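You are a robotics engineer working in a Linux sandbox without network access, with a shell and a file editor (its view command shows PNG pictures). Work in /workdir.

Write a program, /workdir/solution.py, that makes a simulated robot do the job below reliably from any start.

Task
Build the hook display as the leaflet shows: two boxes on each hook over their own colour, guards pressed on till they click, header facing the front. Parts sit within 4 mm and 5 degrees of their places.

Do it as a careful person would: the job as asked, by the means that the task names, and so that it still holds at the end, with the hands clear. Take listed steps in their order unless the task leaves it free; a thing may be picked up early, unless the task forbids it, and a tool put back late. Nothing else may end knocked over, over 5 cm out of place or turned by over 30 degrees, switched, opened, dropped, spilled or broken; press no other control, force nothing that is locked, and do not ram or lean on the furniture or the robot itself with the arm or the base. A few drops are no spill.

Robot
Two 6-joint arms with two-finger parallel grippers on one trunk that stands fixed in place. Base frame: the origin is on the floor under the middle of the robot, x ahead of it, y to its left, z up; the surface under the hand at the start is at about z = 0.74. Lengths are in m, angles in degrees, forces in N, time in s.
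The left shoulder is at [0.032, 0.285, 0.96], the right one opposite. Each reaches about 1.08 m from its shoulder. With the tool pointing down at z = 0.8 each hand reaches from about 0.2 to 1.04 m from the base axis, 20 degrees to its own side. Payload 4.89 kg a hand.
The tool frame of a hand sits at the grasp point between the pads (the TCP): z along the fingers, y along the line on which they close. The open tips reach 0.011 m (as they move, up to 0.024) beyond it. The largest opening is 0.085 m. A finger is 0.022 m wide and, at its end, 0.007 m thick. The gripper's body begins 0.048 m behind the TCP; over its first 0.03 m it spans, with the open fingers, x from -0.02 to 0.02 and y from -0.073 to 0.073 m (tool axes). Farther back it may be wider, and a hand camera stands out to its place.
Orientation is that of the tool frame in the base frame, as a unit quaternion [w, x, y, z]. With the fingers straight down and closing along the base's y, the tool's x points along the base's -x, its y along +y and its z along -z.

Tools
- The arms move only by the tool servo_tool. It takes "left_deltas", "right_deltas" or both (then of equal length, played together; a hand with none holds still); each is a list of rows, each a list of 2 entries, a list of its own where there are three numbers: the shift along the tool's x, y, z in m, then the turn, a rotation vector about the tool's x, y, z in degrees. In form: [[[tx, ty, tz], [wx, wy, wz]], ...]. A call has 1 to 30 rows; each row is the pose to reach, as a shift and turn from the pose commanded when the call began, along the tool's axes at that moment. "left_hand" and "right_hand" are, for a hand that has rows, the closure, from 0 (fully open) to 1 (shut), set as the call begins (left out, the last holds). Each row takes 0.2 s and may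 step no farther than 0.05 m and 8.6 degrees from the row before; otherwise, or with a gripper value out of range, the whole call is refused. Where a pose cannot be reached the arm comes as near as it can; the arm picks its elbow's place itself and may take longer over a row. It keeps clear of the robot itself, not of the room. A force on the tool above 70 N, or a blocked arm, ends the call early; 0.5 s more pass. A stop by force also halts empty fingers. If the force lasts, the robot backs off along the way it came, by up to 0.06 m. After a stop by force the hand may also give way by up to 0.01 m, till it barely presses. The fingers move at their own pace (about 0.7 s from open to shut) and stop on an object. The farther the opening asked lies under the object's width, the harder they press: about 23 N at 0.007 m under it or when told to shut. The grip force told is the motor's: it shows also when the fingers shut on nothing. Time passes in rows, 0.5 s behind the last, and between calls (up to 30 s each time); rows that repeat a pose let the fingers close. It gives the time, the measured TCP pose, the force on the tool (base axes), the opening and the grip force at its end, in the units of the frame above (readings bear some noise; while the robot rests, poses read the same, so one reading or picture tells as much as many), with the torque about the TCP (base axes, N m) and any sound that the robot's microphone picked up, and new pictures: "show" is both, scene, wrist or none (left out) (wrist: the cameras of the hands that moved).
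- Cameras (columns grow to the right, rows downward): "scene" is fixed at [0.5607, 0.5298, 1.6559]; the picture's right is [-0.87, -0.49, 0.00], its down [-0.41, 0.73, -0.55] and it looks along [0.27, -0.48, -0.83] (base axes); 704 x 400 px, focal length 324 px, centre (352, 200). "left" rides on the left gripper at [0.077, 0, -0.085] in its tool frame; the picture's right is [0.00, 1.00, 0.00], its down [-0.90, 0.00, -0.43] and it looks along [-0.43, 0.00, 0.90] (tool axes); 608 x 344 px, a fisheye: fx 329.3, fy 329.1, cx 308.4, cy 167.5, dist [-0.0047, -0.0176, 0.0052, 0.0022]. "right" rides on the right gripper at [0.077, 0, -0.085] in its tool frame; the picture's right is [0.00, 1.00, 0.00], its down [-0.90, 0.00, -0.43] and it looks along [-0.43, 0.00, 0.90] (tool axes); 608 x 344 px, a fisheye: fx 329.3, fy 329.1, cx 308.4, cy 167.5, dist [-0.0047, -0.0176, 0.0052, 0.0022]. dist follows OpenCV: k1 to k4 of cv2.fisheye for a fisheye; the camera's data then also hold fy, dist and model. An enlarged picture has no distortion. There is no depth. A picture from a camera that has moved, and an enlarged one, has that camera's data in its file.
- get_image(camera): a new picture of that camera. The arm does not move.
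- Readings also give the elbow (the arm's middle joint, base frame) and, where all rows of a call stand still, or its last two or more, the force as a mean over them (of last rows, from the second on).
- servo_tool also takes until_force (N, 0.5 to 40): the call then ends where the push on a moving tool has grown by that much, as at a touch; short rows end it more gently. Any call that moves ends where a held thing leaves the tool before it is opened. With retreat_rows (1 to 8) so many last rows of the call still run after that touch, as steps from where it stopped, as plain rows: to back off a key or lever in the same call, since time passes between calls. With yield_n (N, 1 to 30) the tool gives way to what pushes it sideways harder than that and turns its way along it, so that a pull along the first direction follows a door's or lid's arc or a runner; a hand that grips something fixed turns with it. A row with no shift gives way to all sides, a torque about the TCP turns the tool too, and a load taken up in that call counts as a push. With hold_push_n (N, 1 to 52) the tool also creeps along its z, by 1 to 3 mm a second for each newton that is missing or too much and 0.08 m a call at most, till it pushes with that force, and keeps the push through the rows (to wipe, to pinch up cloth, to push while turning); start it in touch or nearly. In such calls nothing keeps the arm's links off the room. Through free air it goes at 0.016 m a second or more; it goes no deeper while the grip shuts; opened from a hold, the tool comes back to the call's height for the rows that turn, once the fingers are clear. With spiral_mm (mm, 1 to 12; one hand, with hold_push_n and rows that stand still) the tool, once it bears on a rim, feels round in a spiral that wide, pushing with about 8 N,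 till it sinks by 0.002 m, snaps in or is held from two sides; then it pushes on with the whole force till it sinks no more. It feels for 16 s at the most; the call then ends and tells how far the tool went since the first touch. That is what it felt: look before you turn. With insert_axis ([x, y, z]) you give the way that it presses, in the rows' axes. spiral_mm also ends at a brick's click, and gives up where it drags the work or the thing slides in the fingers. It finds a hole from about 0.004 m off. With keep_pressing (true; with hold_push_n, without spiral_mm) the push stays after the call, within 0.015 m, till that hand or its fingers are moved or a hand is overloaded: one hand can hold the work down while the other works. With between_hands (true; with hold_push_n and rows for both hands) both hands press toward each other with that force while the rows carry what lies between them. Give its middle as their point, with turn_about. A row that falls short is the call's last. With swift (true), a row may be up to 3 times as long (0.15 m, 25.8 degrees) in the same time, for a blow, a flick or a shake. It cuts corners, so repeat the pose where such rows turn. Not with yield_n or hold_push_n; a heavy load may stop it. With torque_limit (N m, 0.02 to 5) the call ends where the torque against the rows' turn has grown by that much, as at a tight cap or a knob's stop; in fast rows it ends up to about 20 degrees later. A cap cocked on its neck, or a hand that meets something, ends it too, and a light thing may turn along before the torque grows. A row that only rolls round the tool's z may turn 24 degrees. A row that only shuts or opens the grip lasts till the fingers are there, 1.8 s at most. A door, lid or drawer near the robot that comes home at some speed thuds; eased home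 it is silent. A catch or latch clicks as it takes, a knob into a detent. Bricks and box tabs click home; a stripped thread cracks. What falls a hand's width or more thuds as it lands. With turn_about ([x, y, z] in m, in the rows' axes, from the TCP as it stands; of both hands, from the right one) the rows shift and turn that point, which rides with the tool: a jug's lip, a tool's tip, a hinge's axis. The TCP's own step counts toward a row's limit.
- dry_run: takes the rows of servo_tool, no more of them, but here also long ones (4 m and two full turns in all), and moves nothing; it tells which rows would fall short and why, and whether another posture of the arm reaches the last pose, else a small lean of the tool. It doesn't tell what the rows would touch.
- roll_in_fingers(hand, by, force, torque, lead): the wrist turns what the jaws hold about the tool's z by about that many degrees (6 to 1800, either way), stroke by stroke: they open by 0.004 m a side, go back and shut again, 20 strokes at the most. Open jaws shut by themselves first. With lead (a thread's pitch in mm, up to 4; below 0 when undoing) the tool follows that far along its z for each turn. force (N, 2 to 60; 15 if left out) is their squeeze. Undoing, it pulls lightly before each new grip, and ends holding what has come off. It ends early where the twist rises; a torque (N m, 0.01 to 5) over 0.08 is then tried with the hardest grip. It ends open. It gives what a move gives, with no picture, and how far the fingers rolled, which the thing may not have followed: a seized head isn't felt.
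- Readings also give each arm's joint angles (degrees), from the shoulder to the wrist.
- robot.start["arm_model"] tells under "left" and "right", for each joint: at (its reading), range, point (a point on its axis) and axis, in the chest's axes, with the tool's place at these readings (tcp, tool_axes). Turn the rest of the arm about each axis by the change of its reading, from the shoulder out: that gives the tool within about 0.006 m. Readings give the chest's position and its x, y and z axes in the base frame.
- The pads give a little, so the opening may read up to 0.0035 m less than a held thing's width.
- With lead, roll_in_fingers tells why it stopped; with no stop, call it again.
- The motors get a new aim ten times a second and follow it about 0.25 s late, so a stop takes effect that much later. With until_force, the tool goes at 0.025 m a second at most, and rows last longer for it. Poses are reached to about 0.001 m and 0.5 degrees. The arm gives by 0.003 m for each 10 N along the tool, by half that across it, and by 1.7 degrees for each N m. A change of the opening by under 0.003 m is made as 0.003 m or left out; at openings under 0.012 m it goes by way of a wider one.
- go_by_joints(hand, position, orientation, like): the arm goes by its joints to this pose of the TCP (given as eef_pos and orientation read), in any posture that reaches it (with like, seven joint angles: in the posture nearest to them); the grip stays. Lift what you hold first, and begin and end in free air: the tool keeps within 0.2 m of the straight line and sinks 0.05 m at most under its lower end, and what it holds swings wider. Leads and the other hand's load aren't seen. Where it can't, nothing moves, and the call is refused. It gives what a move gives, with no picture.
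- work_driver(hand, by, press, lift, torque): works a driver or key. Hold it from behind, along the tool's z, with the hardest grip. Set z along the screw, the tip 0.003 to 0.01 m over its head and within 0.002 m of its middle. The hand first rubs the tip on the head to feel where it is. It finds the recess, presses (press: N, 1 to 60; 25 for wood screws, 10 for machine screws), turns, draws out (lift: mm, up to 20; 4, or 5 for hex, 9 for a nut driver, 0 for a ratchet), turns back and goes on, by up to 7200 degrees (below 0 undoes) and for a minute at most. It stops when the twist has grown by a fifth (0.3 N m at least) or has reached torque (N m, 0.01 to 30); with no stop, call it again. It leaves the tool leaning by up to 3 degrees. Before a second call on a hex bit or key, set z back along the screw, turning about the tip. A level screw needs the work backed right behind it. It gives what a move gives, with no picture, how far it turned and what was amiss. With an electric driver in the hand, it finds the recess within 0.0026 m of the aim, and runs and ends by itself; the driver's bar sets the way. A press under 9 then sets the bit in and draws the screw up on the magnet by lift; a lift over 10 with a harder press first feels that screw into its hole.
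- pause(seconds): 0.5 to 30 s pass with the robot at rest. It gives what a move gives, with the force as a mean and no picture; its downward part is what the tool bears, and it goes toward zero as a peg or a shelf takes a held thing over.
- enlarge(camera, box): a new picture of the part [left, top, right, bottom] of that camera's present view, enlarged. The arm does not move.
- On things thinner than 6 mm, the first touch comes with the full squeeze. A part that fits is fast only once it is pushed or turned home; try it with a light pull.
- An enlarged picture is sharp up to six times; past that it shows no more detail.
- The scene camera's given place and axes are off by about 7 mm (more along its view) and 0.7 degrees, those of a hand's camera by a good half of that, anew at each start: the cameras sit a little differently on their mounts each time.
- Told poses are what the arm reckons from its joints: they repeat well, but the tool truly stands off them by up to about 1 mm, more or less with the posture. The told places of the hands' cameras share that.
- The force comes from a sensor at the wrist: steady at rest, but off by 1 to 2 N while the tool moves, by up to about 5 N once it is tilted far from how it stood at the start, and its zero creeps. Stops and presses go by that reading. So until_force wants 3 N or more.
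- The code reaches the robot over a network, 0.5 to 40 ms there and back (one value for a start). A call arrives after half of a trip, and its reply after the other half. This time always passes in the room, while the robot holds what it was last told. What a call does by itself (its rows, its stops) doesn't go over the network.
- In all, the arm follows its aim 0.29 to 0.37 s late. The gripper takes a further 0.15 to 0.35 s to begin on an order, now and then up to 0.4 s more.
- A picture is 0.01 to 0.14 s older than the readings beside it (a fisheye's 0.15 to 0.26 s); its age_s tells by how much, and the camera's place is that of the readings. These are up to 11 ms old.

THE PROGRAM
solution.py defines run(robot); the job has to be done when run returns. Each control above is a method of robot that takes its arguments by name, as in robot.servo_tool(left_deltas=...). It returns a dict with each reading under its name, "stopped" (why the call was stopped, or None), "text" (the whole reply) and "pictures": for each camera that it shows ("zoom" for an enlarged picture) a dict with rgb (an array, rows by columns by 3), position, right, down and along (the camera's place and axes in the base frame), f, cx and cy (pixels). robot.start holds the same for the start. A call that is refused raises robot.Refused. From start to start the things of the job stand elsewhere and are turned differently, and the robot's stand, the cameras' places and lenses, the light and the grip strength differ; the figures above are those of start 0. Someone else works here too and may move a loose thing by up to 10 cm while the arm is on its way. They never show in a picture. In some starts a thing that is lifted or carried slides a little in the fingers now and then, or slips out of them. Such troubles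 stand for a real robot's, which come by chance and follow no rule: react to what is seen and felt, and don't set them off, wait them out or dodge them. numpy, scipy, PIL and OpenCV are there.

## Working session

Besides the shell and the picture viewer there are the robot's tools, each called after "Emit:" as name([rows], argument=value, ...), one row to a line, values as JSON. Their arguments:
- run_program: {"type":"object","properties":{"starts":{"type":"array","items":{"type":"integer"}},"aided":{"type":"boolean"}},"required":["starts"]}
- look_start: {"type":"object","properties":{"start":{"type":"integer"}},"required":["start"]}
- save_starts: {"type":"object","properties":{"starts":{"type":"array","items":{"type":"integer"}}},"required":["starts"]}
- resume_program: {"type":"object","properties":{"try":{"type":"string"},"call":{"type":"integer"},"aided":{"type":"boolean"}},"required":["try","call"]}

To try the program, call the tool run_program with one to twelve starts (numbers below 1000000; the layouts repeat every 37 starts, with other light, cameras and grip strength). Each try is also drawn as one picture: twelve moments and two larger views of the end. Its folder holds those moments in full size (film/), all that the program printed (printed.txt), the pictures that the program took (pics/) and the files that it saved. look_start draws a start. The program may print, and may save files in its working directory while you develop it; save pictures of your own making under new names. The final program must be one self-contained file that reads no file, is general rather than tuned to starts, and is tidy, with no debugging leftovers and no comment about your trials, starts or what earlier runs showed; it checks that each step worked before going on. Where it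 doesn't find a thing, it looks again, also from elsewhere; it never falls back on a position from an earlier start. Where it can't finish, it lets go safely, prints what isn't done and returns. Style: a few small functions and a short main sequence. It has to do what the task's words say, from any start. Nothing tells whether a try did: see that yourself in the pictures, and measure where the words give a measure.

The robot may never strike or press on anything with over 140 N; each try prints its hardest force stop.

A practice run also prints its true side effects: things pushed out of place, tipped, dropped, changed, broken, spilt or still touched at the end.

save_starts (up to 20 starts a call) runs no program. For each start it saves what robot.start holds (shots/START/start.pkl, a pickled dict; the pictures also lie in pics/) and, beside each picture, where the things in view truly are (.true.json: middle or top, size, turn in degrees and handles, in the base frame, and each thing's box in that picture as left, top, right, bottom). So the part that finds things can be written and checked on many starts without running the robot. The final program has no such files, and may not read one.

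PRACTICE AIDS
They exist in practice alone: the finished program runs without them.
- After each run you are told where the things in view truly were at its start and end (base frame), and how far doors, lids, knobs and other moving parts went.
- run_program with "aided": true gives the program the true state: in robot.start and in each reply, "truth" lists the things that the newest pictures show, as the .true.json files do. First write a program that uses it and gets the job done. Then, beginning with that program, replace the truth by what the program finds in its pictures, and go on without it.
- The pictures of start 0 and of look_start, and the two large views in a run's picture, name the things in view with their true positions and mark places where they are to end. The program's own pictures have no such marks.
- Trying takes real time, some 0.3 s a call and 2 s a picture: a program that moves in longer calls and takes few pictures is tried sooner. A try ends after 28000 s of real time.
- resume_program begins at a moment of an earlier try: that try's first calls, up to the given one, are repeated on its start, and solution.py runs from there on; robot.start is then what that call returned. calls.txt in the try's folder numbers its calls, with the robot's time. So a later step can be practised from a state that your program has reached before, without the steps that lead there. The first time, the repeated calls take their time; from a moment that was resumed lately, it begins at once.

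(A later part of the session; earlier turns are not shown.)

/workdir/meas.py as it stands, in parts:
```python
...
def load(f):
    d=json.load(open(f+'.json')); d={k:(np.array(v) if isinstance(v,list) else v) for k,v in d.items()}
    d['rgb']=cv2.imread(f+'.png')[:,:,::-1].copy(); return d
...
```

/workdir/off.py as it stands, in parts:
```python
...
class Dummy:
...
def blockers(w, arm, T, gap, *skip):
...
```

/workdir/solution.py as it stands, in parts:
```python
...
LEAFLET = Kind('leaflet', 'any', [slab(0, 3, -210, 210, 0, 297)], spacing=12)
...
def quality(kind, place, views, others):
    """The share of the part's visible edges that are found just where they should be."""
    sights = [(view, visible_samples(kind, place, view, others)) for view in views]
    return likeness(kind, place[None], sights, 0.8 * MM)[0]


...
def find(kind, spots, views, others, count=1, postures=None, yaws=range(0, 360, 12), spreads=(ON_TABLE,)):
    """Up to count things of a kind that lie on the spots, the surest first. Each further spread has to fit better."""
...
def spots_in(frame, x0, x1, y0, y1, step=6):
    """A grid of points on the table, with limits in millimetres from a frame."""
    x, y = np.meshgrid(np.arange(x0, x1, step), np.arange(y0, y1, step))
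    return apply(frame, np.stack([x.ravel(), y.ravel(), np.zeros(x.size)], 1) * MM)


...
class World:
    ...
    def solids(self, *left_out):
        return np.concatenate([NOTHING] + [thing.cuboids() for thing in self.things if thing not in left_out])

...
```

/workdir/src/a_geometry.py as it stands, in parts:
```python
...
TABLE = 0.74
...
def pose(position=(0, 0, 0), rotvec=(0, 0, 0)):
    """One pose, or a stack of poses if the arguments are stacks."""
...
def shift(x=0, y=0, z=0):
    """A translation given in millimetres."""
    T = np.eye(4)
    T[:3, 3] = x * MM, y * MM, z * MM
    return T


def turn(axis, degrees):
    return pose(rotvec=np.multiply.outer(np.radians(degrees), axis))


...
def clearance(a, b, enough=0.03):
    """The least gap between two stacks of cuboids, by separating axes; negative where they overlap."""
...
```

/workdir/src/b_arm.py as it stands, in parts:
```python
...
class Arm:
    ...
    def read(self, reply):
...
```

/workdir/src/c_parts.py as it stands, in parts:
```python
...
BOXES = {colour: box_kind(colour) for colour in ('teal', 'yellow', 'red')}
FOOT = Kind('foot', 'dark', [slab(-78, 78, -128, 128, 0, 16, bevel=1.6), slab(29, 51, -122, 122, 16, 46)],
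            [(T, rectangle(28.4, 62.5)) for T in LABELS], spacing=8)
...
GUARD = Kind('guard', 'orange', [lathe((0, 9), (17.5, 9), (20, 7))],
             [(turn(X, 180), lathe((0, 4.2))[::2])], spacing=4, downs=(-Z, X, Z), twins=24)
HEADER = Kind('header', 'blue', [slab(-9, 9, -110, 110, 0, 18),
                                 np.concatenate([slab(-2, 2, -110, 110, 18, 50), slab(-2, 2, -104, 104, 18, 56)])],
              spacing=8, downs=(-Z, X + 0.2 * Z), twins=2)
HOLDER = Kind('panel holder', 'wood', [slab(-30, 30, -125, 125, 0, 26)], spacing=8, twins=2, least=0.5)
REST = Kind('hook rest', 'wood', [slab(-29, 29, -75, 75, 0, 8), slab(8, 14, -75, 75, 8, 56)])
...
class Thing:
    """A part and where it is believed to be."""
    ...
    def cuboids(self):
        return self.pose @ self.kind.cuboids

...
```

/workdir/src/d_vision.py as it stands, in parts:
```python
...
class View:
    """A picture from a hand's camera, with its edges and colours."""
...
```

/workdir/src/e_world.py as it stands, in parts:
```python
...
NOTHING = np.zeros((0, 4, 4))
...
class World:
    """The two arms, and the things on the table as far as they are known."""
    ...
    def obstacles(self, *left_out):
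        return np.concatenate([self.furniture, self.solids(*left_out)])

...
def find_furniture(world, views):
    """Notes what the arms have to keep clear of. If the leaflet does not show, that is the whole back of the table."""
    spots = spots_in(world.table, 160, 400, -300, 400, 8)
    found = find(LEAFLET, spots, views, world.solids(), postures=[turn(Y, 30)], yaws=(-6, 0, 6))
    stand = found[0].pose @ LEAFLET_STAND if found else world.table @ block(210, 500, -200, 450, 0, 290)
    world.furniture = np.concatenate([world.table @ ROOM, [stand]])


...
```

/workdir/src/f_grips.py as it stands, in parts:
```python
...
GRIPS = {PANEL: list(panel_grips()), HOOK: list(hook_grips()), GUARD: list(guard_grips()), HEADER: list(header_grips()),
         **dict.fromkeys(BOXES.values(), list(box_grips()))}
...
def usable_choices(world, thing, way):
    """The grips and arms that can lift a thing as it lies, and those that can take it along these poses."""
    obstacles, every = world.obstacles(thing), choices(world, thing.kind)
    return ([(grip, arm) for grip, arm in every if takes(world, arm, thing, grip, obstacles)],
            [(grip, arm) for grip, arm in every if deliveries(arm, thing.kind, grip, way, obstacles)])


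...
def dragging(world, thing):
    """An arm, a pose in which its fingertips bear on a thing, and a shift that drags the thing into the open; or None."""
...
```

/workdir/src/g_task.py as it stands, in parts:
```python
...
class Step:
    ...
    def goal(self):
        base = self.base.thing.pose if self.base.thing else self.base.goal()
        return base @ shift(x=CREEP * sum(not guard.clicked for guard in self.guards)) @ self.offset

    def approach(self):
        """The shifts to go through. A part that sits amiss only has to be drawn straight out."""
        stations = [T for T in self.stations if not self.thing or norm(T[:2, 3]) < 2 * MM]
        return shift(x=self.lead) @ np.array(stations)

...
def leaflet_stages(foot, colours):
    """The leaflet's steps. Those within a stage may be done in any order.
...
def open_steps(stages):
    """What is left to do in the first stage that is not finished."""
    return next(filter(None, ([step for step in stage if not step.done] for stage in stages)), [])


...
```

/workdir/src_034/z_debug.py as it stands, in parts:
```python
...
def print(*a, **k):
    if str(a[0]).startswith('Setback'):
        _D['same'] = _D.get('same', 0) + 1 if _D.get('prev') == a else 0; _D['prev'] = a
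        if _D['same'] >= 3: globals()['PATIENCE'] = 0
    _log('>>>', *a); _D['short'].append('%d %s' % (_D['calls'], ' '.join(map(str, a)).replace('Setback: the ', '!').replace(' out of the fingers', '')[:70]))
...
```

Emit:
save_starts(starts=[20,21,22,23,24,25,26,27,28,29,30,31,32,33,34,35,36])

```text
shots/20: start.pkl, pics/000_scene.true.json, pics/000_right.true.json, pics/000_left.true.json
shots/21: start.pkl, pics/000_scene.true.json, pics/000_right.true.json, pics/000_left.true.json
shots/22: start.pkl, pics/000_scene.true.json, pics/000_right.true.json, pics/000_left.true.json
shots/23: start.pkl, pics/000_scene.true.json, pics/000_right.true.json, pics/000_left.true.json
shots/24: start.pkl, pics/000_scene.true.json, pics/000_right.true.json, pics/000_left.true.json
shots/25: start.pkl, pics/000_scene.true.json, pics/000_right.true.json, pics/000_left.true.json
shots/26: start.pkl, pics/000_scene.true.json, pics/000_right.true.json, pics/000_left.true.json
shots/27: start.pkl, pics/000_scene.true.json, pics/000_right.true.json, pics/000_left.true.json
shots/28: start.pkl, pics/000_scene.true.json, pics/000_right.true.json, pics/000_left.true.json
shots/29: start.pkl, pics/000_scene.true.json, pics/000_right.true.json, pics/000_left.true.json
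shots/30: start.pkl, pics/000_scene.true.json, pics/000_right.true.json, pics/000_left.true.json
shots/31: start.pkl, pics/000_scene.true.json, pics/000_right.true.json, pics/000_left.true.json
shots/32: start.pkl, pics/000_scene.true.json, pics/000_right.true.json, pics/000_left.true.json
shots/33: start.pkl, pics/000_scene.true.json, pics/000_right.true.json, pics/000_left.true.json
shots/34: start.pkl, pics/000_scene.true.json, pics/000_right.true.json, pics/000_left.true.json
shots/35: start.pkl, pics/000_scene.true.json, pics/000_right.true.json, pics/000_left.true.json
shots/36: start.pkl, pics/000_scene.true.json, pics/000_right.true.json, pics/000_left.true.json
```

```bash
cd /workdir && sed -n 880,1114p solution.py; cat sub.py | head -20
```

```text
        raise Trouble(f'the {arm.name} arm has no free way back')

    def picture(self, arm, points=None):
        """A picture from where the arm stands, enlarged to the points if there are any."""
        centre, half = np.array([304, 130]), 240
        if points is not None:
            local = apply(inv(arm.tool @ arm.mount), points)
            radius = norm(local[:, :2], axis=1, keepdims=True) + 1e-9
            pixels = arm.lens['f'] * np.arctan2(radius, local[:, 2:]) * local[:, :2] / radius + [arm.lens['cx'], arm.lens['cy']]
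            centre = np.clip((pixels.min(0) + pixels.max(0)) / 2, [150, 40], [458, 304])
            half = np.clip(np.abs(pixels - centre).max() + 20, 70, 240)
        box = np.clip([centre - [half, 40], centre + [half, 40]], 0, [608, 344]).astype(int)
        picture = self.robot.enlarge(camera=arm.name, box=box.ravel().tolist())['pictures']['zoom']
        return View(dict(picture, position=apply(arm.tool, CAMERA_PLACE)), arm, np.concatenate([a.body() for a in self.arms]))

    def aim_camera(self, arm, points, hiding, distance, inward, tilt, roll=0, keep_off=NOTHING):
        """Brings a camera to where it sees the points, as nearly as it can from the direction asked. Tells whether it could."""
        target = (points.min(0) + points.max(0)) / 2
        cameras = pose(target) @ viewpoint(distance, *VIEWPOINTS.T)
        tools = cameras @ inv(arm.mount)
        hiding = np.concatenate([hiding, arm.other.body()])
        hidden = np.repeat([behind(T[:3, 3], points, hiding).any(0).mean() for T in cameras[::2]], 2)
        off = norm(cameras[:, :3, 3] - target - viewpoint(distance, -arm.side * inward, tilt, roll)[:3, 3], axis=1) / distance
        costs = off + 2 * hidden + 0.5 * (VIEWPOINTS[:, 2] != roll)
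        obstacles = np.concatenate([self.obstacles(), self.in_the_way(arm), keep_off])
        self.set_gap(arm, 0)
        free = (T for T in tools[np.argsort(costs)] if arm.room(T, arm.gap, obstacles) > 0.018)
        for T in itertools.islice(free, 6):
            if way := self.route(arm, T):
                arm.go(way)
                self.set_gap(arm, 0)
                return True
        return False

    def look_round(self, points, distance, directions):
        """Pictures of the points from each hand in turn, as far as it gets there."""
        views = []
        for arm in self.arms[::-1]:
            self.park(arm.other)
            views += [self.picture(arm, points) for direction in directions
                      if self.aim_camera(arm, points, self.solids(), distance, *direction)]
        return views

    def relocate(self, thing, place):
        """Notes a thing's new pose. What is built on the foot or the panel moves with it."""
        if thing.on_display and thing.kind in (FOOT, PANEL):
            for rider in self.things:
                if rider.on_display and rider is not thing and rider.kind is not FOOT:
                    rider.pose = place @ inv(thing.pose) @ rider.pose
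        thing.pose = place

    def known_at(self, kind, place, *left_out):
        """Whether a thing of this kind is already known to be at this pose."""
        return any(alike(kind, place, other.pose, 0.016, 180) for other in self.all(kind) if other not in left_out)

    def refit(self, thing, views, spread, frame=None, least=None):
        """Fits a thing to the pictures, and tells whether it is there."""
        place, score = fit(thing.kind, thing.pose, views, self.solids(thing), spread, frame)
        there = score > (least or thing.kind.least) and not self.known_at(thing.kind, place, thing)
        if there:
            self.relocate(thing, place)
        return there

    def find_near(self, kind, seeds, views, spread, margin=0.0):
        """A new thing of this kind, at the pose near any of the seeds that fits the pictures best; or None."""
        fitted = [fit(kind, seed, views, self.solids(), spread) for seed in seeds if not self.known_at(kind, seed)]
        new = [item for item in fitted if not self.known_at(kind, item[0])]
        place, score = max(new, key=lambda item: item[1], default=(None, 0))
        if score > kind.least + margin:
            self.things.append(Thing(kind, place))
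            return self.things[-1]
        return None

    def forget(self, thing):
        self.things.remove(thing)
        self.lost.append(thing)

    def lacks(self, kind):
        """How many parts of a kind are not accounted for."""
        return STOCK[kind] - len(self.all(kind))

    def missing(self, view, *left_out):
        """The things on the table that are near the camera, should show plainly in its picture and do not."""
        gone = []
        for thing in self.things:
            if thing not in left_out and thing.kind.colour != 'any' and (thing.kind is FOOT or not thing.on_display):
                samples = visible_samples(thing.kind, thing.pose, view, self.solids(thing))
                plain = len(samples) > 0.25 * len(thing.kind.points) and norm(thing.centre() - view.told[:3, 3]) < 0.33
                if plain and likeness(thing.kind, thing.pose[None], [(view, samples)], 2.5 * MM)[0] < 0.3:
                    gone.append(thing)
        return gone


# ---------------------------------------------------------------- taking stock

STOCK = {HOLDER: 1, REST: 1, PANEL: 1, HEADER: 1, **{kind: 2 for kind in BOXES.values()}, GUARD: 3, HOOK: 3}
SEATS = {PANEL: (HOLDER, [shift(z=6)] + [shift(0, 10 * end, 17) @ turn(X, 5 * end) for end in (1, -1)]),
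         HOOK: (REST, [shift(11, y, 59) for y in np.linspace(-62.5, 62.5, 11)])}
IN_A_SEAT = freedom(2.5, 3, 1, 2, 2, 2)


def overviews(world):
    """Pictures of each half of the table, from well above anything that may stand on it."""
    views, directions = [], next(world.far_directions)
    for arm in world.arms:
        world.park(arm.other)
        half = apply(world.table, np.array([[0.03, 0.21 * arm.side, 0]]))
        views += [world.picture(arm) for direction in directions
                  if world.aim_camera(arm, half, NOTHING, 0.45, *direction, keep_off=UNSEEN[:1])]
    return views


def find_foot(world):
    """Looks for the foot, which gives the table's frame."""
    left, right = world.arms
    for arm, inward, tilt in ((right, 10, 25), (left, 25, 25), (right, 50, 35), (left, 60, 35)):
        world.park(arm.other)
        world.aim_camera(arm, world.table[None, :3, 3], NOTHING, 0.45, inward, tilt)
        spots = spots_in(world.table, -170, 170, -250, 250, 8)
        for foot in find(FOOT, spots, [world.picture(arm)], NOTHING, yaws=range(-10, 11, 5)):
            world.table = pose(foot.pose[:3, 3])
            foot.on_display = True
            world.things.append(foot)
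            return foot
    raise Trouble('the foot is not to be seen')


def find_furniture(world, views):
    """Notes what the arms have to keep clear of. If the leaflet does not show, that is the whole back of the table."""
    spots = spots_in(world.table, 160, 400, -300, 400, 8)
    found = find(LEAFLET, spots, views, world.solids(), postures=[turn(Y, 30)], yaws=(-6, 0, 6))
    stand = found[0].pose @ LEAFLET_STAND if found else world.table @ block(210, 500, -200, 450, 0, 290)
    world.furniture = np.concatenate([world.table @ ROOM, [stand]])


def find_in_seats(world, kind, views):
    """Looks for the panel in its holder, where one end may be riding up, or for hooks along their rest."""
    stand, seats = SEATS[kind]
    seeds = [holder.pose @ seat for holder in world.all(stand) for seat in seats]
    for _ in range(world.lacks(kind)):
        world.find_near(kind, seeds, views, IN_A_SEAT)


def turn_print_forward(world, header, views):
    """Sets the header's frame so that its printed face is the front."""
    band = np.array([(0, y, z) for y in range(-95, 96, 3) for z in range(30, 49, 3)]) * MM
    evidence = 0.0
    for view in views:
        eye = apply(inv(header.pose), view.camera()[:3, 3])
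        points = apply(header.pose, band + np.sign(eye[0]) * 2 * MM * X)
        points = points[view.sees(points, world.solids(header))]
        if len(points) > 0.3 * len(band) and abs(unit(eye)[0]) > 0.2:
            lightness = sample(view.lab, view.project(points)[0][None])[0, :, 0]
            pale = np.mean(lightness > np.percentile(lightness, 20) + 12)
            evidence -= eye[0] / norm(eye) * len(points) / len(band) * np.clip(pale - 0.1, -0.1, 0.1)
    if evidence < 0:
        header.pose = header.pose @ turn(Z, 180)


def find_parts(world, views, spots, spreads=(ON_TABLE,)):
    """Searches these spots of the table for whatever is lacking."""
    for kind in STOCK:
        if kind in SEATS:
            find_in_seats(world, kind, views)
        if kind is PANEL and world.lacks(kind):
            world.find_near(kind, [place for view in views if (place := panel_by_holes(view)) is not None], views, ASKEW, 0.1)
        elif world.lacks(kind):
            raised = np.column_stack([spots[:, :2], world.ground(spots)])
            found = find(kind, raised, views, world.solids(), world.lacks(kind), spreads=spreads)
            world.things += found
            if kind is HEADER and found:
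                turn_print_forward(world, found[0], views)


def label_colours(foot, views):
    """The colour of the label under each hook."""
    frame = np.concatenate([rectangle(25.5, 59.5) * [1, share, 1] for share in np.linspace(0, 1, 8)])

    def shown(colour, label):
        return sum(sample(view.mask(colour), view.project(apply(foot.pose @ label, frame))[0][None]).sum() for view in views)

    table = {(colour, i): shown(colour, label) for colour in BOXES for i, label in enumerate(LABELS)}
    return max(itertools.permutations(BOXES), key=lambda order: sum(table[colour, i] for i, colour in enumerate(order)))


def whole_table(world):
    return spots_in(world.table, -200, 330, -560, 560)


def survey(world):
    """Finds everything, calibrates the hands' cameras on the foot and reads its labels."""
    foot = find_foot(world)
    views = overviews(world)
    calibrate(world.arms, foot, views, NOTHING)
    find_furniture(world, views)
    find_parts(world, views, whole_table(world))
    labels = apply(foot.pose, slab(-78, -20, -128, 128, 16, 17))
    close_ups = world.look_round(labels, 0.24, ((25, 35), (60, 35), (40, 15, 180)))
    calibrate(world.arms, foot, views + close_ups, world.solids(foot))
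    for thing in world.things:
        if thing is not foot:
            world.refit(thing, views, freedom(2, 2, about_z=1.5))
    return foot, label_colours(foot, close_ups)


def check_things(world, views):
    """Follows the foot if it has moved, and forgets the loose things that are not where they were."""
    foot, display = world.all(FOOT)[0], [thing for thing in world.things if thing.on_display]
    if not world.refit(foot, views, ON_TABLE, least=0.7):
        spots = spots_in(foot.pose, -130, 130, -130, 130, 8)
        for found in find(FOOT, spots, views, world.solids(*display), yaws=range(-45, 46, 5)):
            world.relocate(foot, found.pose)
    for thing in [thing for thing in world.things if thing not in display]:
        if thing.doubtful or not world.refit(thing, views, ON_TABLE):
            world.forget(thing)


def search_near(world, thing, views):
    """Searches round the place where a thing seems to be or last was, with further pictures from nearby."""
    below = pose([*thing.centre()[:2], TABLE])
    area = thing.outline() if thing in world.things else spots_in(below, -130, 131, -130, 131, 52)
    nearby = world.look_round(area, 0.3, next(world.close_directions))
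    if thing in world.things:
        world.forget(thing)
    find_parts(world, nearby + views, spots_in(below, -150, 150, -150, 150), (ON_TABLE, ASKEW))


def search_table(world, views):
    """Searches all over the table for whatever is lacking, and then from nearby."""
    known, lost = len(world.things), world.lost[::-1]
    find_parts(world, views, whole_table(world))
    for thing in world.things[known:] + lost:
        if thing in world.things or world.lacks(thing.kind):
            search_near(world, thing, views)
    world.lost = [thing for thing in world.lost if world.lacks(thing.kind)]
def sub(path, old, new, count=1):
    path='/workdir/src/'+path; s=open(path).read(); assert s.count(old)>=1,(path,old); open(path,'w').write(s.replace(old,new,count))
def cut(path, start, end, new):
    path='/workdir/src/'+path; s=open(path).read(); a=s.index(start); b=s.index(end,a) if end else len(s); open(path,'w').write(s[:a]+new+s[b:])
```

```bash
cd /workdir && python3 - <<'E'
import json
t=json.load(open('shots/32/pics/000_scene.true.json'))
for x in (t if isinstance(t,list) else t['things']): print({k:v for k,v in x.items() if k not in('box','handles')})
E
```

```text
{'name': 'peg panel', 'centre': [1.028, -0.358, 0.835], 'size': [0.228, 0.006, 0.179], 'yaw': -61.0, 'tilt': 0, 'foot_top_z': [0.746, 0.925]}
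{'name': 'header sign', 'centre': [0.939, 0.172, 0.768], 'size': [0.22, 0.018, 0.056], 'yaw': 70.0, 'tilt': 0, 'foot_top_z': [0.74, 0.796]}
{'name': 'display hook', 'centre': [0.831, -0.338, 0.779], 'size': [0.02, 0.039, 0.091], 'yaw': -117.0, 'tilt': 91, 'foot_top_z': [0.759, 0.799]}
{'name': 'lens wipes box', 'centre': [0.777, 0.188, 0.787], 'size': [0.05, 0.022, 0.094], 'yaw': -107.0, 'tilt': 0, 'foot_top_z': [0.74, 0.834]}
{'name': 'lens wipes box', 'centre': [0.848, 0.314, 0.787], 'size': [0.05, 0.022, 0.094], 'yaw': -53.0, 'tilt': 0, 'foot_top_z': [0.74, 0.834]}
{'name': 'display hook', 'centre': [0.808, -0.382, 0.779], 'size': [0.02, 0.039, 0.091], 'yaw': -117.0, 'tilt': 91, 'foot_top_z': [0.759, 0.799]}
{'name': 'shoe wipes box', 'centre': [0.719, 0.318, 0.787], 'size': [0.05, 0.022, 0.094], 'yaw': -121.0, 'tilt': 0, 'foot_top_z': [0.74, 0.834]}
{'name': 'shoe wipes box', 'centre': [0.932, 0.01, 0.787], 'size': [0.05, 0.022, 0.094], 'yaw': -83.0, 'tilt': 0, 'foot_top_z': [0.74, 0.834]}
{'name': 'display hook', 'centre': [0.786, -0.427, 0.779], 'size': [0.02, 0.039, 0.091], 'yaw': -117.0, 'tilt': 91, 'foot_top_z': [0.759, 0.799]}
{'name': 'stain wipes box', 'centre': [0.652, 0.008, 0.787], 'size': [0.05, 0.022, 0.094], 'yaw': -55.0, 'tilt': 0, 'foot_top_z': [0.74, 0.834]}
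{'name': 'stain wipes box', 'centre': [0.846, 0.094, 0.787], 'size': [0.05, 0.022, 0.094], 'yaw': -136.0, 'tilt': 0, 'foot_top_z': [0.74, 0.834]}
{'name': 'tip guard', 'centre': [0.637, -0.314, 0.75], 'size': [0.018, 0.018, 0.02], 'yaw': -166.0, 'tilt': 0, 'foot_top_z': [0.74, 0.76]}
{'name': 'tip guard', 'centre': [0.746, -0.319, 0.75], 'size': [0.018, 0.018, 0.02], 'yaw': -36.0, 'tilt': 0, 'foot_top_z': [0.74, 0.76]}
{'name': 'tip guard', 'centre': [0.639, -0.417, 0.75], 'size': [0.018, 0.018, 0.02], 'yaw': -108.0, 'tilt': 0, 'foot_top_z': [0.74, 0.76]}
{'name': 'hook rest', 'centre': [0.833, -0.395, 0.768], 'size': [0.15, 0.058, 0.056], 'yaw': -117.0, 'tilt': 0, 'foot_top_z': [0.74, 0.796]}
{'name': 'display foot', 'centre': [0.795, -0.1, 0.763], 'size': [0.256, 0.156, 0.046], 'yaw': -90.0, 'tilt': 0, 'foot_top_z': [0.74, 0.786]}
```

```bash
cd /workdir && sed -n 498,527p solution.py; ls runs/041_start67890/pics | head -20 | tr '\n' ' '; cat runs/041_start67890/pics/$(ls runs/041_start67890/pics | grep zoom.json | head -1)
```

```text
class View:
    """A picture from a hand's camera, with its edges and colours."""

    def __init__(self, picture, arm, robot_body):
        self.arm = arm
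        self.robot_body = robot_body[norm(robot_body[:, :3, 3] - picture['position'], axis=1) > 0.045]
        self.f, self.middle = picture['f'], np.array([picture['cx'], picture['cy']]) - 0.5
        self.told = camera_pose(picture)
        rgb = cv2.GaussianBlur(np.asarray(picture['rgb'], np.float32) / 255, (0, 0), 0.9)
        if arm.white_balance is None:
            arm.white_balance = white_balance(rgb)
        rgb = np.minimum(rgb * arm.white_balance, 1)
        self.size = np.array(rgb.shape[1::-1])
        self.hsv = cv2.cvtColor(rgb, cv2.COLOR_RGB2HSV)
        self.hsv[..., 0] = (self.hsv[..., 0] + 30) % 360 - 30
        self.lab = cv2.cvtColor(rgb, cv2.COLOR_RGB2LAB)
        dx, dy = (cv2.Sobel(self.lab, cv2.CV_32F, *order, scale=1 / 8) for order in ((1, 0), (0, 1)))
        xx, xy, yy = (dx * dx).sum(2), (dx * dy).sum(2), (dy * dy).sum(2)
        angle = np.arctan2(2 * xy, xx - yy) / 2
        strength = np.sqrt((xx + yy + np.hypot(xx - yy, 2 * xy)) / 2)
        self.noise = max(0.2, float(np.percentile(strength, 40)))
        slopes = [(100 * strength * f(angle)).astype(np.int16) for f in (np.cos, np.sin)]
        self.edges = cv2.Canny(*slopes, 250 * self.noise, 450 * self.noise, L2gradient=True) > 0
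        self.edge_direction = (angle / np.pi + 0.5) * DIRECTIONS
        self.distances = {}

    def camera(self, mount_error=None):
        error = self.arm.mount_error if mount_error is None else mount_error
        return self.told @ pose(error[:3], error[3:])

000_left.json 000_left.png 000_right.json 000_right.png 000_scene.json 000_scene.png 005_zoom.json 005_zoom.png 010_zoom.json 010_zoom.png 013_zoom.json 013_zoom.png 015_zoom.json 015_zoom.png 019_zoom.json 019_zoom.png 022_zoom.json 022_zoom.png 025_zoom.json 025_zoom.png {"position": [0.6866, -0.1432, 1.158], "right": [-0.2562, 0.9666, 0.0024], "down": [0.8214, 0.2164, 0.5276], "along": [0.5095, 0.1371, -0.8495], "f": 328.3, "cx": 312.3, "cy": 351.8, "age_s": 0.235}
```

```bash
cd /workdir && cat > t7.py <<'E'
exec(open('/workdir/off.py').read())
def layout32():
    w=World(Dummy()); R='/workdir/runs/041_start67890/pics/'
    views=[]
    for n,a in (('010',0),('013',0),('015',0),('019',1),('022',1),('025',1)):
        p={k:np.array(v) if isinstance(v,list) else v for k,v in json.load(open(R+n+'_zoom.json')).items()}
        p['rgb']=cv2.imread(R+n+'_zoom.png')[...,::-1]; views.append(View(p,w.arms[a],NOTHING))
    foot=Thing(FOOT,pose([0.795,-0.1,TABLE])); foot.on_display=True; w.things.append(foot); w.table=foot.pose.copy()
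    find_furniture(w,views)
    add=lambda k,x,y,yaw: w.things.append(Thing(k,pose([x,y,TABLE])@turn(Z,yaw+90)))
    add(HOLDER,1.028,-0.358,-61); add(REST,0.833,-0.395,-117); add(HEADER,0.939,0.172,70)
    for x,y in ((0.637,-0.314),(0.746,-0.319),(0.639,-0.417)): add(GUARD,x,y,0)
    st=leaflet_stages(foot,('teal','yellow','red'))
    for stage in st[:4]:
        for s in stage:
            if s.name!='front yellow box':
                s.thing=Thing(s.kind,s.goal()); s.thing.on_display=s.done=True; w.things.append(s.thing)
    add(BOXES['yellow'],0.932,0.01,-83)
    for a in w.arms: a.tool=a.aim=a.home
    return w,st
if __name__=='__main__':
  w,st=layout32(); step=open_steps(st)[0]; box=w.things[-1]
  print((w.furniture[-1]*1e3).astype(int))
  way=[*(step.goal() @ step.approach()[:-1]), step.goal() @ shift(x=step.lead)]
  P=box.kind.postures[1]
  if P[0,2]<0: P=turn(Z,180)@P
  for x,y in ((0.925,0.0),(0.95,0.01),(0.975,0.015),(0.99,0.015)):
    for yaw in (0,15):
      box.pose=pose([x,y,TABLE])@turn(Z,yaw)@P
      t=time.time(); lifting,_=usable_choices(w,box,way); d=dragging(w,box) if not lifting else None
      print(x,y,yaw,'gap %.0f'%(clearance(box.cuboids(),w.obstacles(box)[5:])*1e3),'lift',len(lifting),'drag',d and (d[0].name,(d[2]*1e3).astype(int),(d[1][:3,2]*100).astype(int)),'%.1fs'%(time.time()-t))
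  for x in (0.925,0.975):
    box.pose=pose([x,0,TABLE])@turn(Z,8)@P; print(x)
    for i,g in enumerate(GRIPS[box.kind]):
      for tw in box.kind.twins:
        T=box.pose@tw@g.taken
        if T[2,2]<-0.2 and g.width>0.04:
            b=[blockers(w,a,T,g.opening,box) for a in w.arms]
            if b!=['unreachable']*2: print(i,(T[:3,2]*100).astype(int),(T[:3,0]*100).astype(int),b)
E
python3 t7.py
```

```text
[[ 145    0    0 1150]
 [   0  325    0   24]
 [   0    0  145  885]
 [   0    0    0 1000]]
0.925 0.0 0 gap 5 lift 0 drag None 3.5s
0.925 0.0 15 gap 0 lift 0 drag None 2.4s
0.95 0.01 0 gap 8 lift 0 drag None 3.4s
0.95 0.01 15 gap 4 lift 0 drag None 2.9s
0.975 0.015 0 gap -12 lift 0 drag None 3.2s
0.975 0.015 15 gap -12 lift 0 drag None 2.3s
0.99 0.015 0 gap -12 lift 0 drag None 2.0s
0.99 0.015 15 gap -14 lift 0 drag None 1.3s
0.925
42 [ 33   4 -93] [-93 -13 -34] [[('panel', np.float64(-24.4), 17), ('hook', np.float64(-9.5), 18), ('teal box', np.float64(-35.5), 16), ('teal box', np.float64(-11.5), 16)], [('panel', np.float64(-24.4), 17), ('hook', np.float64(-9.5), 18), ('hook', np.float64(-13.3), 20), ('teal box', np.float64(-35.5), 16), ('teal box', np.float64(-11.5), 16)]]
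43 [ 33   4 -93] [93 13 34] [[('panel', np.float64(-14.0), 15), ('hook', np.float64(-9.5), 18)], [('panel', np.float64(-20.3), 20), ('hook', np.float64(-9.5), 18), ('hook', np.float64(-13.3), 20)]]
44 [ 63   8 -76] [-75 -10 -64] [[('panel', np.float64(-53.7), 14), ('hook', np.float64(-25.9), 18), ('teal box', np.float64(-29.5), 14), ('teal box', np.float64(-25.8), 18)], [('panel', np.float64(-53.7), 14), ('hook', np.float64(-25.9), 18), ('hook', np.float64(-25.4), 21), ('hook', np.float64(-42.8), 20), ('teal box', np.float64(-29.5), 14), ('red box', np.float64(-7.3), 20), ('teal box', np.float64(-25.8), 18), ('red box', np.float64(-26.2), 20)]]
45 [ 63   8 -76] [75 10 64] [[('panel', np.float64(-53.7), 14), ('hook', np.float64(-25.9), 18), ('teal box', np.float64(-29.5), 14), ('teal box', np.float64(-25.8), 18)], [('panel', np.float64(-53.7), 14), ('hook', np.float64(-25.9), 18), ('hook', np.float64(-25.4), 21), ('hook', np.float64(-42.8), 20), ('teal box', np.float64(-29.5), 14), ('red box', np.float64(-7.3), 20), ('teal box', np.float64(-25.8), 18), ('red box', np.float64(-26.2), 20)]]
60 [ 33   4 -93] [93 13 34] [[('panel', np.float64(-14.0), 15), ('hook', np.float64(-9.5), 18)], [('panel', np.float64(-20.3), 20), ('hook', np.float64(-9.5), 18), ('hook', np.float64(-13.3), 20)]]
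61 [ 33   4 -93] [-93 -13 -34] [[('panel', np.float64(-24.4), 17), ('hook', np.float64(-9.5), 18), ('teal box', np.float64(-35.5), 16), ('teal box', np.float64(-11.5), 16)], [('panel', np.float64(-24.4), 17), ('hook', np.float64(-9.5), 18), ('hook', np.float64(-13.3), 20), ('teal box', np.float64(-35.5), 16), ('teal box', np.float64(-11.5), 16)]]
62 [ 63   8 -76] [75 10 64] [[('panel', np.float64(-53.7), 14), ('hook', np.float64(-25.9), 18), ('teal box', np.float64(-29.5), 14), ('teal box', np.float64(-25.8), 18)], [('panel', np.float64(-53.7), 14), ('hook', np.float64(-25.9), 18), ('hook', np.float64(-25.4), 21), ('hook', np.float64(-42.8), 20), ('teal box', np.float64(-29.5), 14), ('red box', np.float64(-7.3), 20), ('teal box', np.float64(-25.8), 18), ('red box', np.float64(-26.2), 20)]]
63 [ 63   8 -76] [-75 -10 -64] [[('panel', np.float64(-53.7), 14), ('hook', np.float64(-25.9), 18), ('teal box', np.float64(-29.5), 14), ('teal box', np.float64(-25.8), 18)], [('panel', np.float64(-53.7), 14), ('hook', np.float64(-25.9), 18), ('hook', np.float64(-25.4), 21), ('hook', np.float64(-42.8), 20), ('teal box', np.float64(-29.5), 14), ('red box', np.float64(-7.3), 20), ('teal box', np.float64(-25.8), 18), ('red box', np.float64(-26.2), 20)]]
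78 [ 33   4 -93] [-93 -13 -34] [[('panel', np.float64(-25.5), 14), ('hook', np.float64(-22.6), 14), ('teal box', np.float64(-26.6), 17), ('teal box', np.float64(-30.4), 16)], [('panel', np.float64(-25.5), 14), ('hook', np.float64(-22.6), 14), ('teal box', np.float64(-26.6), 17), ('red box', np.float64(2.0), 20), ('teal box', np.float64(-30.4), 16)]]
79 [ 33   4 -93] [93 13 34] [[('panel', np.float64(-25.5), 14), ('hook', np.float64(-22.6), 14), ('teal box', np.float64(-14.1), 15)], [('panel', np.float64(-25.5), 14), ('hook', np.float64(-22.6), 14), ('teal box', np.float64(-14.1), 15), ('red box', np.float64(2.0), 20)]]
80 [ 63   8 -76] [-75 -10 -64] [[('panel', np.float64(-43.6), 14), ('hook', np.float64(-27.6), 14), ('teal box', np.float64(-44.0), 14), ('teal box', np.float64(-30.0), 17)], [('panel', np.float64(-43.6), 14), ('hook', np.float64(-27.6), 14), ('hook', np.float64(-11.3), 21), ('hook', np.float64(-28.7), 20), ('teal box', np.float64(-44.0), 14), ('teal box', np.float64(-30.0), 17), ('red box', np.float64(-13.2), 20)]]
81 [ 63   8 -76] [75 10 64] [[('panel', np.float64(-43.6), 14), ('hook', np.float64(-27.6), 14), ('teal box', np.float64(-44.0), 14), ('teal box', np.float64(-25.7), 14)], [('panel', np.float64(-43.6), 14), ('hook', np.float64(-27.6), 14), ('hook', np.float64(-11.3), 21), ('hook', np.float64(-28.7), 20), ('teal box', np.float64(-44.0), 14), ('teal box', np.float64(-25.7), 14), ('red box', np.float64(-13.2), 20)]]
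96 [ 33   4 -93] [93 13 34] [[('panel', np.float64(-25.5), 14), ('hook', np.float64(-22.6), 14), ('teal box', np.float64(-14.1), 15)], [('panel', np.float64(-25.5), 14), ('hook', np.float64(-22.6), 14), ('teal box', np.float64(-14.1), 15), ('red box', np.float64(2.0), 20)]]
97 [ 33   4 -93] [-93 -13 -34] [[('panel', np.float64(-25.5), 14), ('hook', np.float64(-22.6), 14), ('teal box', np.float64(-26.6), 17), ('teal box', np.float64(-30.4), 16)], [('panel', np.float64(-25.5), 14), ('hook', np.float64(-22.6), 14), ('teal box', np.float64(-26.6), 17), ('red box', np.float64(2.0), 20), ('teal box', np.float64(-30.4), 16)]]
98 [ 63   8 -76] [75 10 64] [[('panel', np.float64(-43.6), 14), ('hook', np.float64(-27.6), 14), ('teal box', np.float64(-44.0), 14), ('teal box', np.float64(-25.7), 14)], [('panel', np.float64(-43.6), 14), ('hook', np.float64(-27.6), 14), ('hook', np.float64(-11.3), 21), ('hook', np.float64(-28.7), 20), ('teal box', np.float64(-44.0), 14), ('teal box', np.float64(-25.7), 14), ('red box', np.float64(-13.2), 20)]]
99 [ 63   8 -76] [-75 -10 -64] [[('panel', np.float64(-43.6), 14), ('hook', np.float64(-27.6), 14), ('teal box', np.float64(-44.0), 14), ('teal box', np.float64(-30.0), 17)], [('panel', np.float64(-43.6), 14), ('hook', np.float64(-27.6), 14), ('hook', np.float64(-11.3), 21), ('hook', np.float64(-28.7), 20), ('teal box', np.float64(-44.0), 14), ('teal box', np.float64(-30.0), 17), ('red box', np.float64(-13.2), 20)]]
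114 [ 33   4 -93] [-93 -13 -34] [[('panel', np.float64(-43.4), 14), ('hook', np.float64(-33.7), 14), ('teal box', np.float64(-20.2), 17), ('teal box', np.float64(-31.6), 16)], [('panel', np.float64(-43.4), 14), ('hook', np.float64(-33.7), 14), ('teal box', np.float64(-20.2), 17), ('teal box', np.float64(-31.6), 16), ('red box', np.float64(0.5), 20)]]
115 [ 33   4 -93] [93 13 34] [[('panel', np.float64(-43.4), 14), ('hook', np.float64(-33.7), 14), ('teal box', np.float64(-31.9), 15), ('teal box', np.float64(-9.3), 15)], [('panel', np.float64(-43.4), 14), ('hook', np.float64(-33.7), 14), ('teal box', np.float64(-31.9), 15), ('teal box', np.float64(-9.3), 15), ('red box', np.float64(0.5), 20)]]
116 [ 63   8 -76] [-75 -10 -64] [[('foot', np.float64(-6.7), 4), ('panel', np.float64(-30.4), 13), ('hook', np.float64(-33.7), 14), ('teal box', np.float64(-40.4), 14), ('yellow box', np.float64(1.5), 11), ('teal box', np.float64(-40.2), 14)], [('foot', np.float64(-6.7), 4), ('panel', np.float64(-30.4), 13), ('hook', np.float64(-33.7), 14), ('hook', np.float64(-15.7), 20), ('teal box', np.float64(-40.4), 14), ('yellow box', np.float64(1.5), 11), ('teal box', np.float64(-40.2), 14), ('red box', np.float64(-1.3), 20)]]
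117 [ 63   8 -76] [75 10 64] [[('foot', np.float64(-6.7), 10), ('panel', np.float64(-30.4), 13), ('hook', np.float64(-33.7), 14), ('teal box', np.float64(-40.4), 14), ('yellow box', np.float64(1.5), 5), ('teal box', np.float64(-40.2), 14)], [('foot', np.float64(-6.7), 10), ('panel', np.float64(-30.4), 13), ('hook', np.float64(-33.7), 14), ('hook', np.float64(-15.7), 20), ('teal box', np.float64(-40.4), 14), ('yellow box', np.float64(1.5), 5), ('teal box', np.float64(-40.2), 14), ('red box', np.float64(-1.3), 20)]]
132 [ 33   4 -93] [93 13 34] [[('panel', np.float64(-43.4), 14), ('hook', np.float64(-33.7), 14), ('teal box', np.float64(-31.9), 15), ('teal box', np.float64(-9.3), 15)], [('panel', np.float64(-43.4), 14), ('hook', np.float64(-33.7), 14), ('teal box', np.float64(-31.9), 15), ('teal box', np.float64(-9.3), 15), ('red box', np.float64(0.5), 20)]]
133 [ 33   4 -93] [-93 -13 -34] [[('panel', np.float64(-43.4), 14), ('hook', np.float64(-33.7), 14), ('teal box', np.float64(-20.2), 17), ('teal box', np.float64(-31.6), 16)], [('panel', np.float64(-43.4), 14), ('hook', np.float64(-33.7), 14), ('teal box', np.float64(-20.2), 17), ('teal box', np.float64(-31.6), 16), ('red box', np.float64(0.5), 20)]]
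134 [ 63   8 -76] [75 10 64] [[('foot', np.float64(-6.7), 10), ('panel', np.float64(-30.4), 13), ('hook', np.float64(-33.7), 14), ('teal box', np.float64(-40.4), 14), ('yellow box', np.float64(1.5), 5), ('teal box', np.float64(-40.2), 14)], [('foot', np.float64(-6.7), 10), ('panel', np.float64(-30.4), 13), ('hook', np.float64(-33.7), 14), ('hook', np.float64(-15.7), 20), ('teal box', np.float64(-40.4), 14), ('yellow box', np.float64(1.5), 5), ('teal box', np.float64(-40.2), 14), ('red box', np.float64(-1.3), 20)]]
135 [ 63   8 -76] [-75 -10 -64] [[('foot', np.float64(-6.7), 4), ('panel', np.float64(-30.4), 13), ('hook', np.float64(-33.7), 14), ('teal box', np.float64(-40.4), 14), ('yellow box', np.float64(1.5), 11), ('teal box', np.float64(-40.2), 14)], [('foot', np.float64(-6.7), 4), ('panel', np.float64(-30.4), 13), ('hook', np.float64(-33.7), 14), ('hook', np.float64(-15.7), 20), ('teal box', np.float64(-40.4), 14), ('yellow box', np.float64(1.5), 11), ('teal box', np.float64(-40.2), 14), ('red box', np.float64(-1.3), 20)]]
0.975
44 [ 63   8 -76] [-75 -10 -64] [[('foot', np.float64(-17.8), 16), ('panel', np.float64(-40.4), 18), ('hook', np.float64(-42.0), 18), ('teal box', np.float64(-13.5), 22), ('teal box', np.float64(-26.7), 22)], [('foot', np.float64(-17.8), 16), ('panel', np.float64(-40.4), 18), ('hook', np.float64(-42.0), 18), ('hook', np.float64(-57.4), 21), ('hook', np.float64(-66.6), 20), ('teal box', np.float64(-16.6), 22), ('yellow box', np.float64(-31.1), 21), ('red box', np.float64(-41.9), 20), ('teal box', np.float64(-31.2), 22), ('red box', np.float64(-59.2), 20)]]
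45 [ 63   8 -76] [75 10 64] [[('panel', np.float64(-40.4), 18), ('hook', np.float64(-42.0), 18), ('teal box', np.float64(-13.5), 22), ('teal box', np.float64(-26.7), 22)], [('panel', np.float64(-40.4), 18), ('hook', np.float64(-42.0), 18), ('hook', np.float64(-57.4), 21), ('hook', np.float64(-66.6), 20), ('teal box', np.float64(-16.6), 22), ('yellow box', np.float64(-31.1), 21), ('red box', np.float64(-41.9), 20), ('teal box', np.float64(-31.2), 22), ('red box', np.float64(-59.2), 20)]]
62 [ 63   8 -76] [75 10 64] [[('panel', np.float64(-40.4), 18), ('hook', np.float64(-42.0), 18), ('teal box', np.float64(-13.5), 22), ('teal box', np.float64(-26.7), 22)], [('panel', np.float64(-40.4), 18), ('hook', np.float64(-42.0), 18), ('hook', np.float64(-57.4), 21), ('hook', np.float64(-66.6), 20), ('teal box', np.float64(-16.6), 22), ('yellow box', np.float64(-31.1), 21), ('red box', np.float64(-41.9), 20), ('teal box', np.float64(-31.2), 22), ('red box', np.float64(-59.2), 20)]]
63 [ 63   8 -76] [-75 -10 -64] [[('foot', np.float64(-17.8), 16), ('panel', np.float64(-40.4), 18), ('hook', np.float64(-42.0), 18), ('teal box', np.float64(-13.5), 22), ('teal box', np.float64(-26.7), 22)], [('foot', np.float64(-17.8), 16), ('panel', np.float64(-40.4), 18), ('hook', np.float64(-42.0), 18), ('hook', np.float64(-57.4), 21), ('hook', np.float64(-66.6), 20), ('teal box', np.float64(-16.6), 22), ('yellow box', np.float64(-31.1), 21), ('red box', np.float64(-41.9), 20), ('teal box', np.float64(-31.2), 22), ('red box', np.float64(-59.2), 20)]]
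78 [ 33   4 -93] [-93 -13 -34] ['unreachable', [('panel', np.float64(-28.1), 20), ('hook', np.float64(-8.7), 20), ('hook', np.float64(-7.9), 20), ('teal box', np.float64(-4.6), 16)]]
79 [ 33   4 -93] [93 13 34] ['unreachable', [('panel', np.float64(-28.1), 20), ('hook', np.float64(-8.7), 20), ('hook', np.float64(-7.9), 20), ('furniture', np.float64(-20.0), 16)]]
80 [ 63   8 -76] [-75 -10 -64] [[('foot', np.float64(-20.7), 16), ('panel', np.float64(-33.4), 18), ('hook', np.float64(-33.7), 18), ('teal box', np.float64(-20.8), 18), ('teal box', np.float64(-16.9), 22)], [('foot', np.float64(-20.7), 16), ('panel', np.float64(-33.4), 18), ('hook', np.float64(-33.7), 18), ('hook', np.float64(-45.6), 21), ('hook', np.float64(-63.1), 20), ('teal box', np.float64(-20.8), 18), ('yellow box', np.float64(-14.3), 21), ('red box', np.float64(-27.0), 20), ('teal box', np.float64(-19.3), 22), ('red box', np.float64(-47.0), 20)]]
81 [ 63   8 -76] [75 10 64] [[('panel', np.float64(-33.4), 18), ('hook', np.float64(-33.7), 18), ('teal box', np.float64(-20.8), 18), ('teal box', np.float64(-16.9), 22)], [('panel', np.float64(-33.4), 18), ('hook', np.float64(-33.7), 18), ('hook', np.float64(-45.6), 21), ('hook', np.float64(-63.1), 20), ('teal box', np.float64(-20.8), 18), ('yellow box', np.float64(-14.3), 21), ('red box', np.float64(-27.0), 20), ('teal box', np.float64(-19.3), 22), ('red box', np.float64(-47.0), 20)]]
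96 [ 33   4 -93] [93 13 34] ['unreachable', [('panel', np.float64(-28.1), 20), ('hook', np.float64(-8.7), 20), ('hook', np.float64(-7.9), 20), ('furniture', np.float64(-20.0), 16)]]
97 [ 33   4 -93] [-93 -13 -34] ['unreachable', [('panel', np.float64(-28.1), 20), ('hook', np.float64(-8.7), 20), ('hook', np.float64(-7.9), 20), ('teal box', np.float64(-4.6), 16)]]
98 [ 63   8 -76] [75 10 64] [[('panel', np.float64(-33.4), 18), ('hook', np.float64(-33.7), 18), ('teal box', np.float64(-20.8), 18), ('teal box', np.float64(-16.9), 22)], [('panel', np.float64(-33.4), 18), ('hook', np.float64(-33.7), 18), ('hook', np.float64(-45.6), 21), ('hook', np.float64(-63.1), 20), ('teal box', np.float64(-20.8), 18), ('yellow box', np.float64(-14.3), 21), ('red box', np.float64(-27.0), 20), ('teal box', np.float64(-19.3), 22), ('red box', np.float64(-47.0), 20)]]
99 [ 63   8 -76] [-75 -10 -64] [[('foot', np.float64(-20.7), 16), ('panel', np.float64(-33.4), 18), ('hook', np.float64(-33.7), 18), ('teal box', np.float64(-20.8), 18), ('teal box', np.float64(-16.9), 22)], [('foot', np.float64(-20.7), 16), ('panel', np.float64(-33.4), 18), ('hook', np.float64(-33.7), 18), ('hook', np.float64(-45.6), 21), ('hook', np.float64(-63.1), 20), ('teal box', np.float64(-20.8), 18), ('yellow box', np.float64(-14.3), 21), ('red box', np.float64(-27.0), 20), ('teal box', np.float64(-19.3), 22), ('red box', np.float64(-47.0), 20)]]
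114 [ 33   4 -93] [-93 -13 -34] [[('panel', np.float64(-23.9), 16), ('hook', np.float64(-4.5), 18), ('teal box', np.float64(-23.4), 16), ('teal box', np.float64(0.8), 16)], [('panel', np.float64(-23.9), 16), ('hook', np.float64(-4.5), 18), ('hook', np.float64(-0.1), 20), ('hook', np.float64(-15.3), 20), ('teal box', np.float64(-23.4), 16), ('teal box', np.float64(0.8), 16)]]
115 [ 33   4 -93] [93 13 34] [[('panel', np.float64(-6.6), 18), ('hook', np.float64(-4.5), 18), ('furniture', np.float64(-1.2), 16)], [('panel', np.float64(-17.5), 20), ('hook', np.float64(-4.5), 18), ('hook', np.float64(-0.1), 20), ('hook', np.float64(-15.3), 20), ('furniture', np.float64(-1.2), 16)]]
116 [ 63   8 -76] [-75 -10 -64] [[('foot', np.float64(-3.6), 16), ('panel', np.float64(-42.2), 14), ('hook', np.float64(-25.9), 18), ('teal box', np.float64(-29.7), 17), ('teal box', np.float64(-17.0), 18)], [('foot', np.float64(-3.6), 16), ('panel', np.float64(-42.2), 14), ('hook', np.float64(-25.9), 18), ('hook', np.float64(-32.5), 21), ('hook', np.float64(-49.9), 20), ('teal box', np.float64(-29.7), 17), ('red box', np.float64(-13.1), 20), ('teal box', np.float64(-17.0), 18), ('red box', np.float64(-32.4), 20)]]
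117 [ 63   8 -76] [75 10 64] [[('panel', np.float64(-42.2), 14), ('hook', np.float64(-25.9), 18), ('teal box', np.float64(-20.7), 14), ('teal box', np.float64(-17.0), 18)], [('panel', np.float64(-42.2), 14), ('hook', np.float64(-25.9), 18), ('hook', np.float64(-32.5), 21), ('hook', np.float64(-49.9), 20), ('teal box', np.float64(-20.7), 14), ('red box', np.float64(-13.1), 20), ('teal box', np.float64(-17.0), 18), ('red box', np.float64(-32.4), 20)]]
132 [ 33   4 -93] [93 13 34] [[('panel', np.float64(-6.6), 18), ('hook', np.float64(-4.5), 18), ('furniture', np.float64(-1.2), 16)], [('panel', np.float64(-17.5), 20), ('hook', np.float64(-4.5), 18), ('hook', np.float64(-0.1), 20), ('hook', np.float64(-15.3), 20), ('furniture', np.float64(-1.2), 16)]]
133 [ 33   4 -93] [-93 -13 -34] [[('panel', np.float64(-23.9), 16), ('hook', np.float64(-4.5), 18), ('teal box', np.float64(-23.4), 16), ('teal box', np.float64(0.8), 16)], [('panel', np.float64(-23.9), 16), ('hook', np.float64(-4.5), 18), ('hook', np.float64(-0.1), 20), ('hook', np.float64(-15.3), 20), ('teal box', np.float64(-23.4), 16), ('teal box', np.float64(0.8), 16)]]
134 [ 63   8 -76] [75 10 64] [[('panel', np.float64(-42.2), 14), ('hook', np.float64(-25.9), 18), ('teal box', np.float64(-20.7), 14), ('teal box', np.float64(-17.0), 18)], [('panel', np.float64(-42.2), 14), ('hook', np.float64(-25.9), 18), ('hook', np.float64(-32.5), 21), ('hook', np.float64(-49.9), 20), ('teal box', np.float64(-20.7), 14), ('red box', np.float64(-13.1), 20), ('teal box', np.float64(-17.0), 18), ('red box', np.float64(-32.4), 20)]]
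135 [ 63   8 -76] [-75 -10 -64] [[('foot', np.float64(-3.6), 16), ('panel', np.float64(-42.2), 14), ('hook', np.float64(-25.9), 18), ('teal box', np.float64(-29.7), 17), ('teal box', np.float64(-17.0), 18)], [('foot', np.float64(-3.6), 16), ('panel', np.float64(-42.2), 14), ('hook', np.float64(-25.9), 18), ('hook', np.float64(-32.5), 21), ('hook', np.float64(-49.9), 20), ('teal box', np.float64(-29.7), 17), ('red box', np.float64(-13.1), 20), ('teal box', np.float64(-17.0), 18), ('red box', np.float64(-32.4), 20)]]
```

```bash
cd /workdir && rm -rf src_040 && cp -r src src_040 && cat > t7b.py <<'E'
__name__='x'
exec(open('/workdir/t7.py').read())
w,st=layout32(); R='/workdir/runs/041_start67890/pics/'
def V(n):
    p={k:np.array(v) if isinstance(v,list) else v for k,v in json.load(open(R+n+'_zoom.json')).items()}
    p['rgb']=cv2.imread(R+n+'_zoom.png')[...,::-1]; return View(p,w.arms[0],NOTHING)
for group in (('010','013','015','019','022','025'),('262','265','267','271','274','276'),('308','310','312')):
    views=[V(n) for n in group]
    spots = spots_in(w.table, 160, 400, -300, 400, 8)
    found = find(LEAFLET, spots, views, w.solids(), postures=[turn(Y, 30)], yaws=(-6, 0, 6))
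    print(group,[((t.pose[:3,3]*1e3).astype(int),round(quality(LEAFLET,t.pose,views,w.solids()),2)) for t in found])
E
python3 t7b.py; sed -n 690,744p solution.py
```

```text
('010', '013', '015', '019', '022', '025') []
('262', '265', '267', '271', '274', '276') [(array([1070,   79,  740]), np.float64(0.48))]
('308', '310', '312') [(array([1081,   74,  739]), np.float64(0.5))]
def promising(kind, spots, views, others):
    """The spots that show the part's colour, or edges if it has none, in most of the views that see them."""
    def signs(view):
        if kind.colour == 'any':
            return cv2.dilate(view.edges.astype(np.float32), np.ones((29, 29)))
        return cv2.dilate(cv2.medianBlur(view.mask(kind.colour), 3), np.ones((9, 9)))

    hits = np.array([sample(signs(view), view.project(spots)[0][None])[0] > 0.5 for view in views])
    chosen = np.flatnonzero(hits.any(0))
    seen = np.array([view.sees(spots[chosen], others) for view in views])
    return chosen[(hits[:, chosen] & seen).sum(0) > 0.6 * seen.sum(0) + 0.3]


def guesses(kind, spots, views, others, postures, yaws):
    """Poses on the spots that roughly fit the pictures, the best first and no two alike."""
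    found = []
    for posture in postures:
        chosen = spots[promising(kind, spots + apply(posture, kind.centre), views, others)]
        upright = abs(posture[2, 2]) > 0.99
        turns = turn(Z, [yaw for yaw in yaws if not upright or yaw < 360 / len(kind.twins)]) @ posture
        for cell in np.unique(chosen[:, :2] // 0.08, axis=0):
            near = chosen[np.all(chosen[:, :2] // 0.08 == cell, axis=1)]
            centres = near + apply(posture, kind.centre)
            sights = [(view, np.arange(min(150, len(kind.points)))) for view in views
                      if view.sees(centres, others).mean() > 0.4]
            places = (pose(near)[:, None] @ turns).reshape(-1, 4, 4)
            scores = likeness(kind, places, sights, 5 * MM) * len(sights) / (len(sights) + 0.2)
            found += [(scores[i], places[i]) for i in np.argsort(-scores)[:40]]
    best = []
    for _, place in sorted(found, key=lambda item: -item[0]):
        if len(best) < 12 and not any(alike(kind, place, other, 0.02, 25) for other in best):
            best.append(place)
    return best


def alike(kind, A, B, distance, angle):
    """Whether two poses of a part are within a distance and an angle of each other, allowing for its symmetry."""
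    if norm(apply(A, kind.centre) - apply(B, kind.centre)) > distance:
        return False
    return np.degrees(norm(rotvec_of(inv(A) @ B @ kind.twins), axis=1).min()) < angle + 180 / 24 * (len(kind.twins) > 2)


def find(kind, spots, views, others, count=1, postures=None, yaws=range(0, 360, 12), spreads=(ON_TABLE,)):
    """Up to count things of a kind that lie on the spots, the surest first. Each further spread has to fit better."""
    rough = guesses(kind, spots, views, others, postures or kind.postures, yaws)
    fitted = [(place, score - 0.1 * rank) for rank, spread in enumerate(spreads) for guess in rough[:3 + 3 * count]
              for place, score in [fit(kind, guess, views, others, spread)]]
    found = []
    for place, score in sorted(fitted, key=lambda item: -item[1]):
        if len(found) < count and score > kind.least and clearance(place @ kind.cuboids, others) > -5 * MM:
            found.append(Thing(kind, place))
            others = np.concatenate([others, place @ kind.cuboids])
    return found
```

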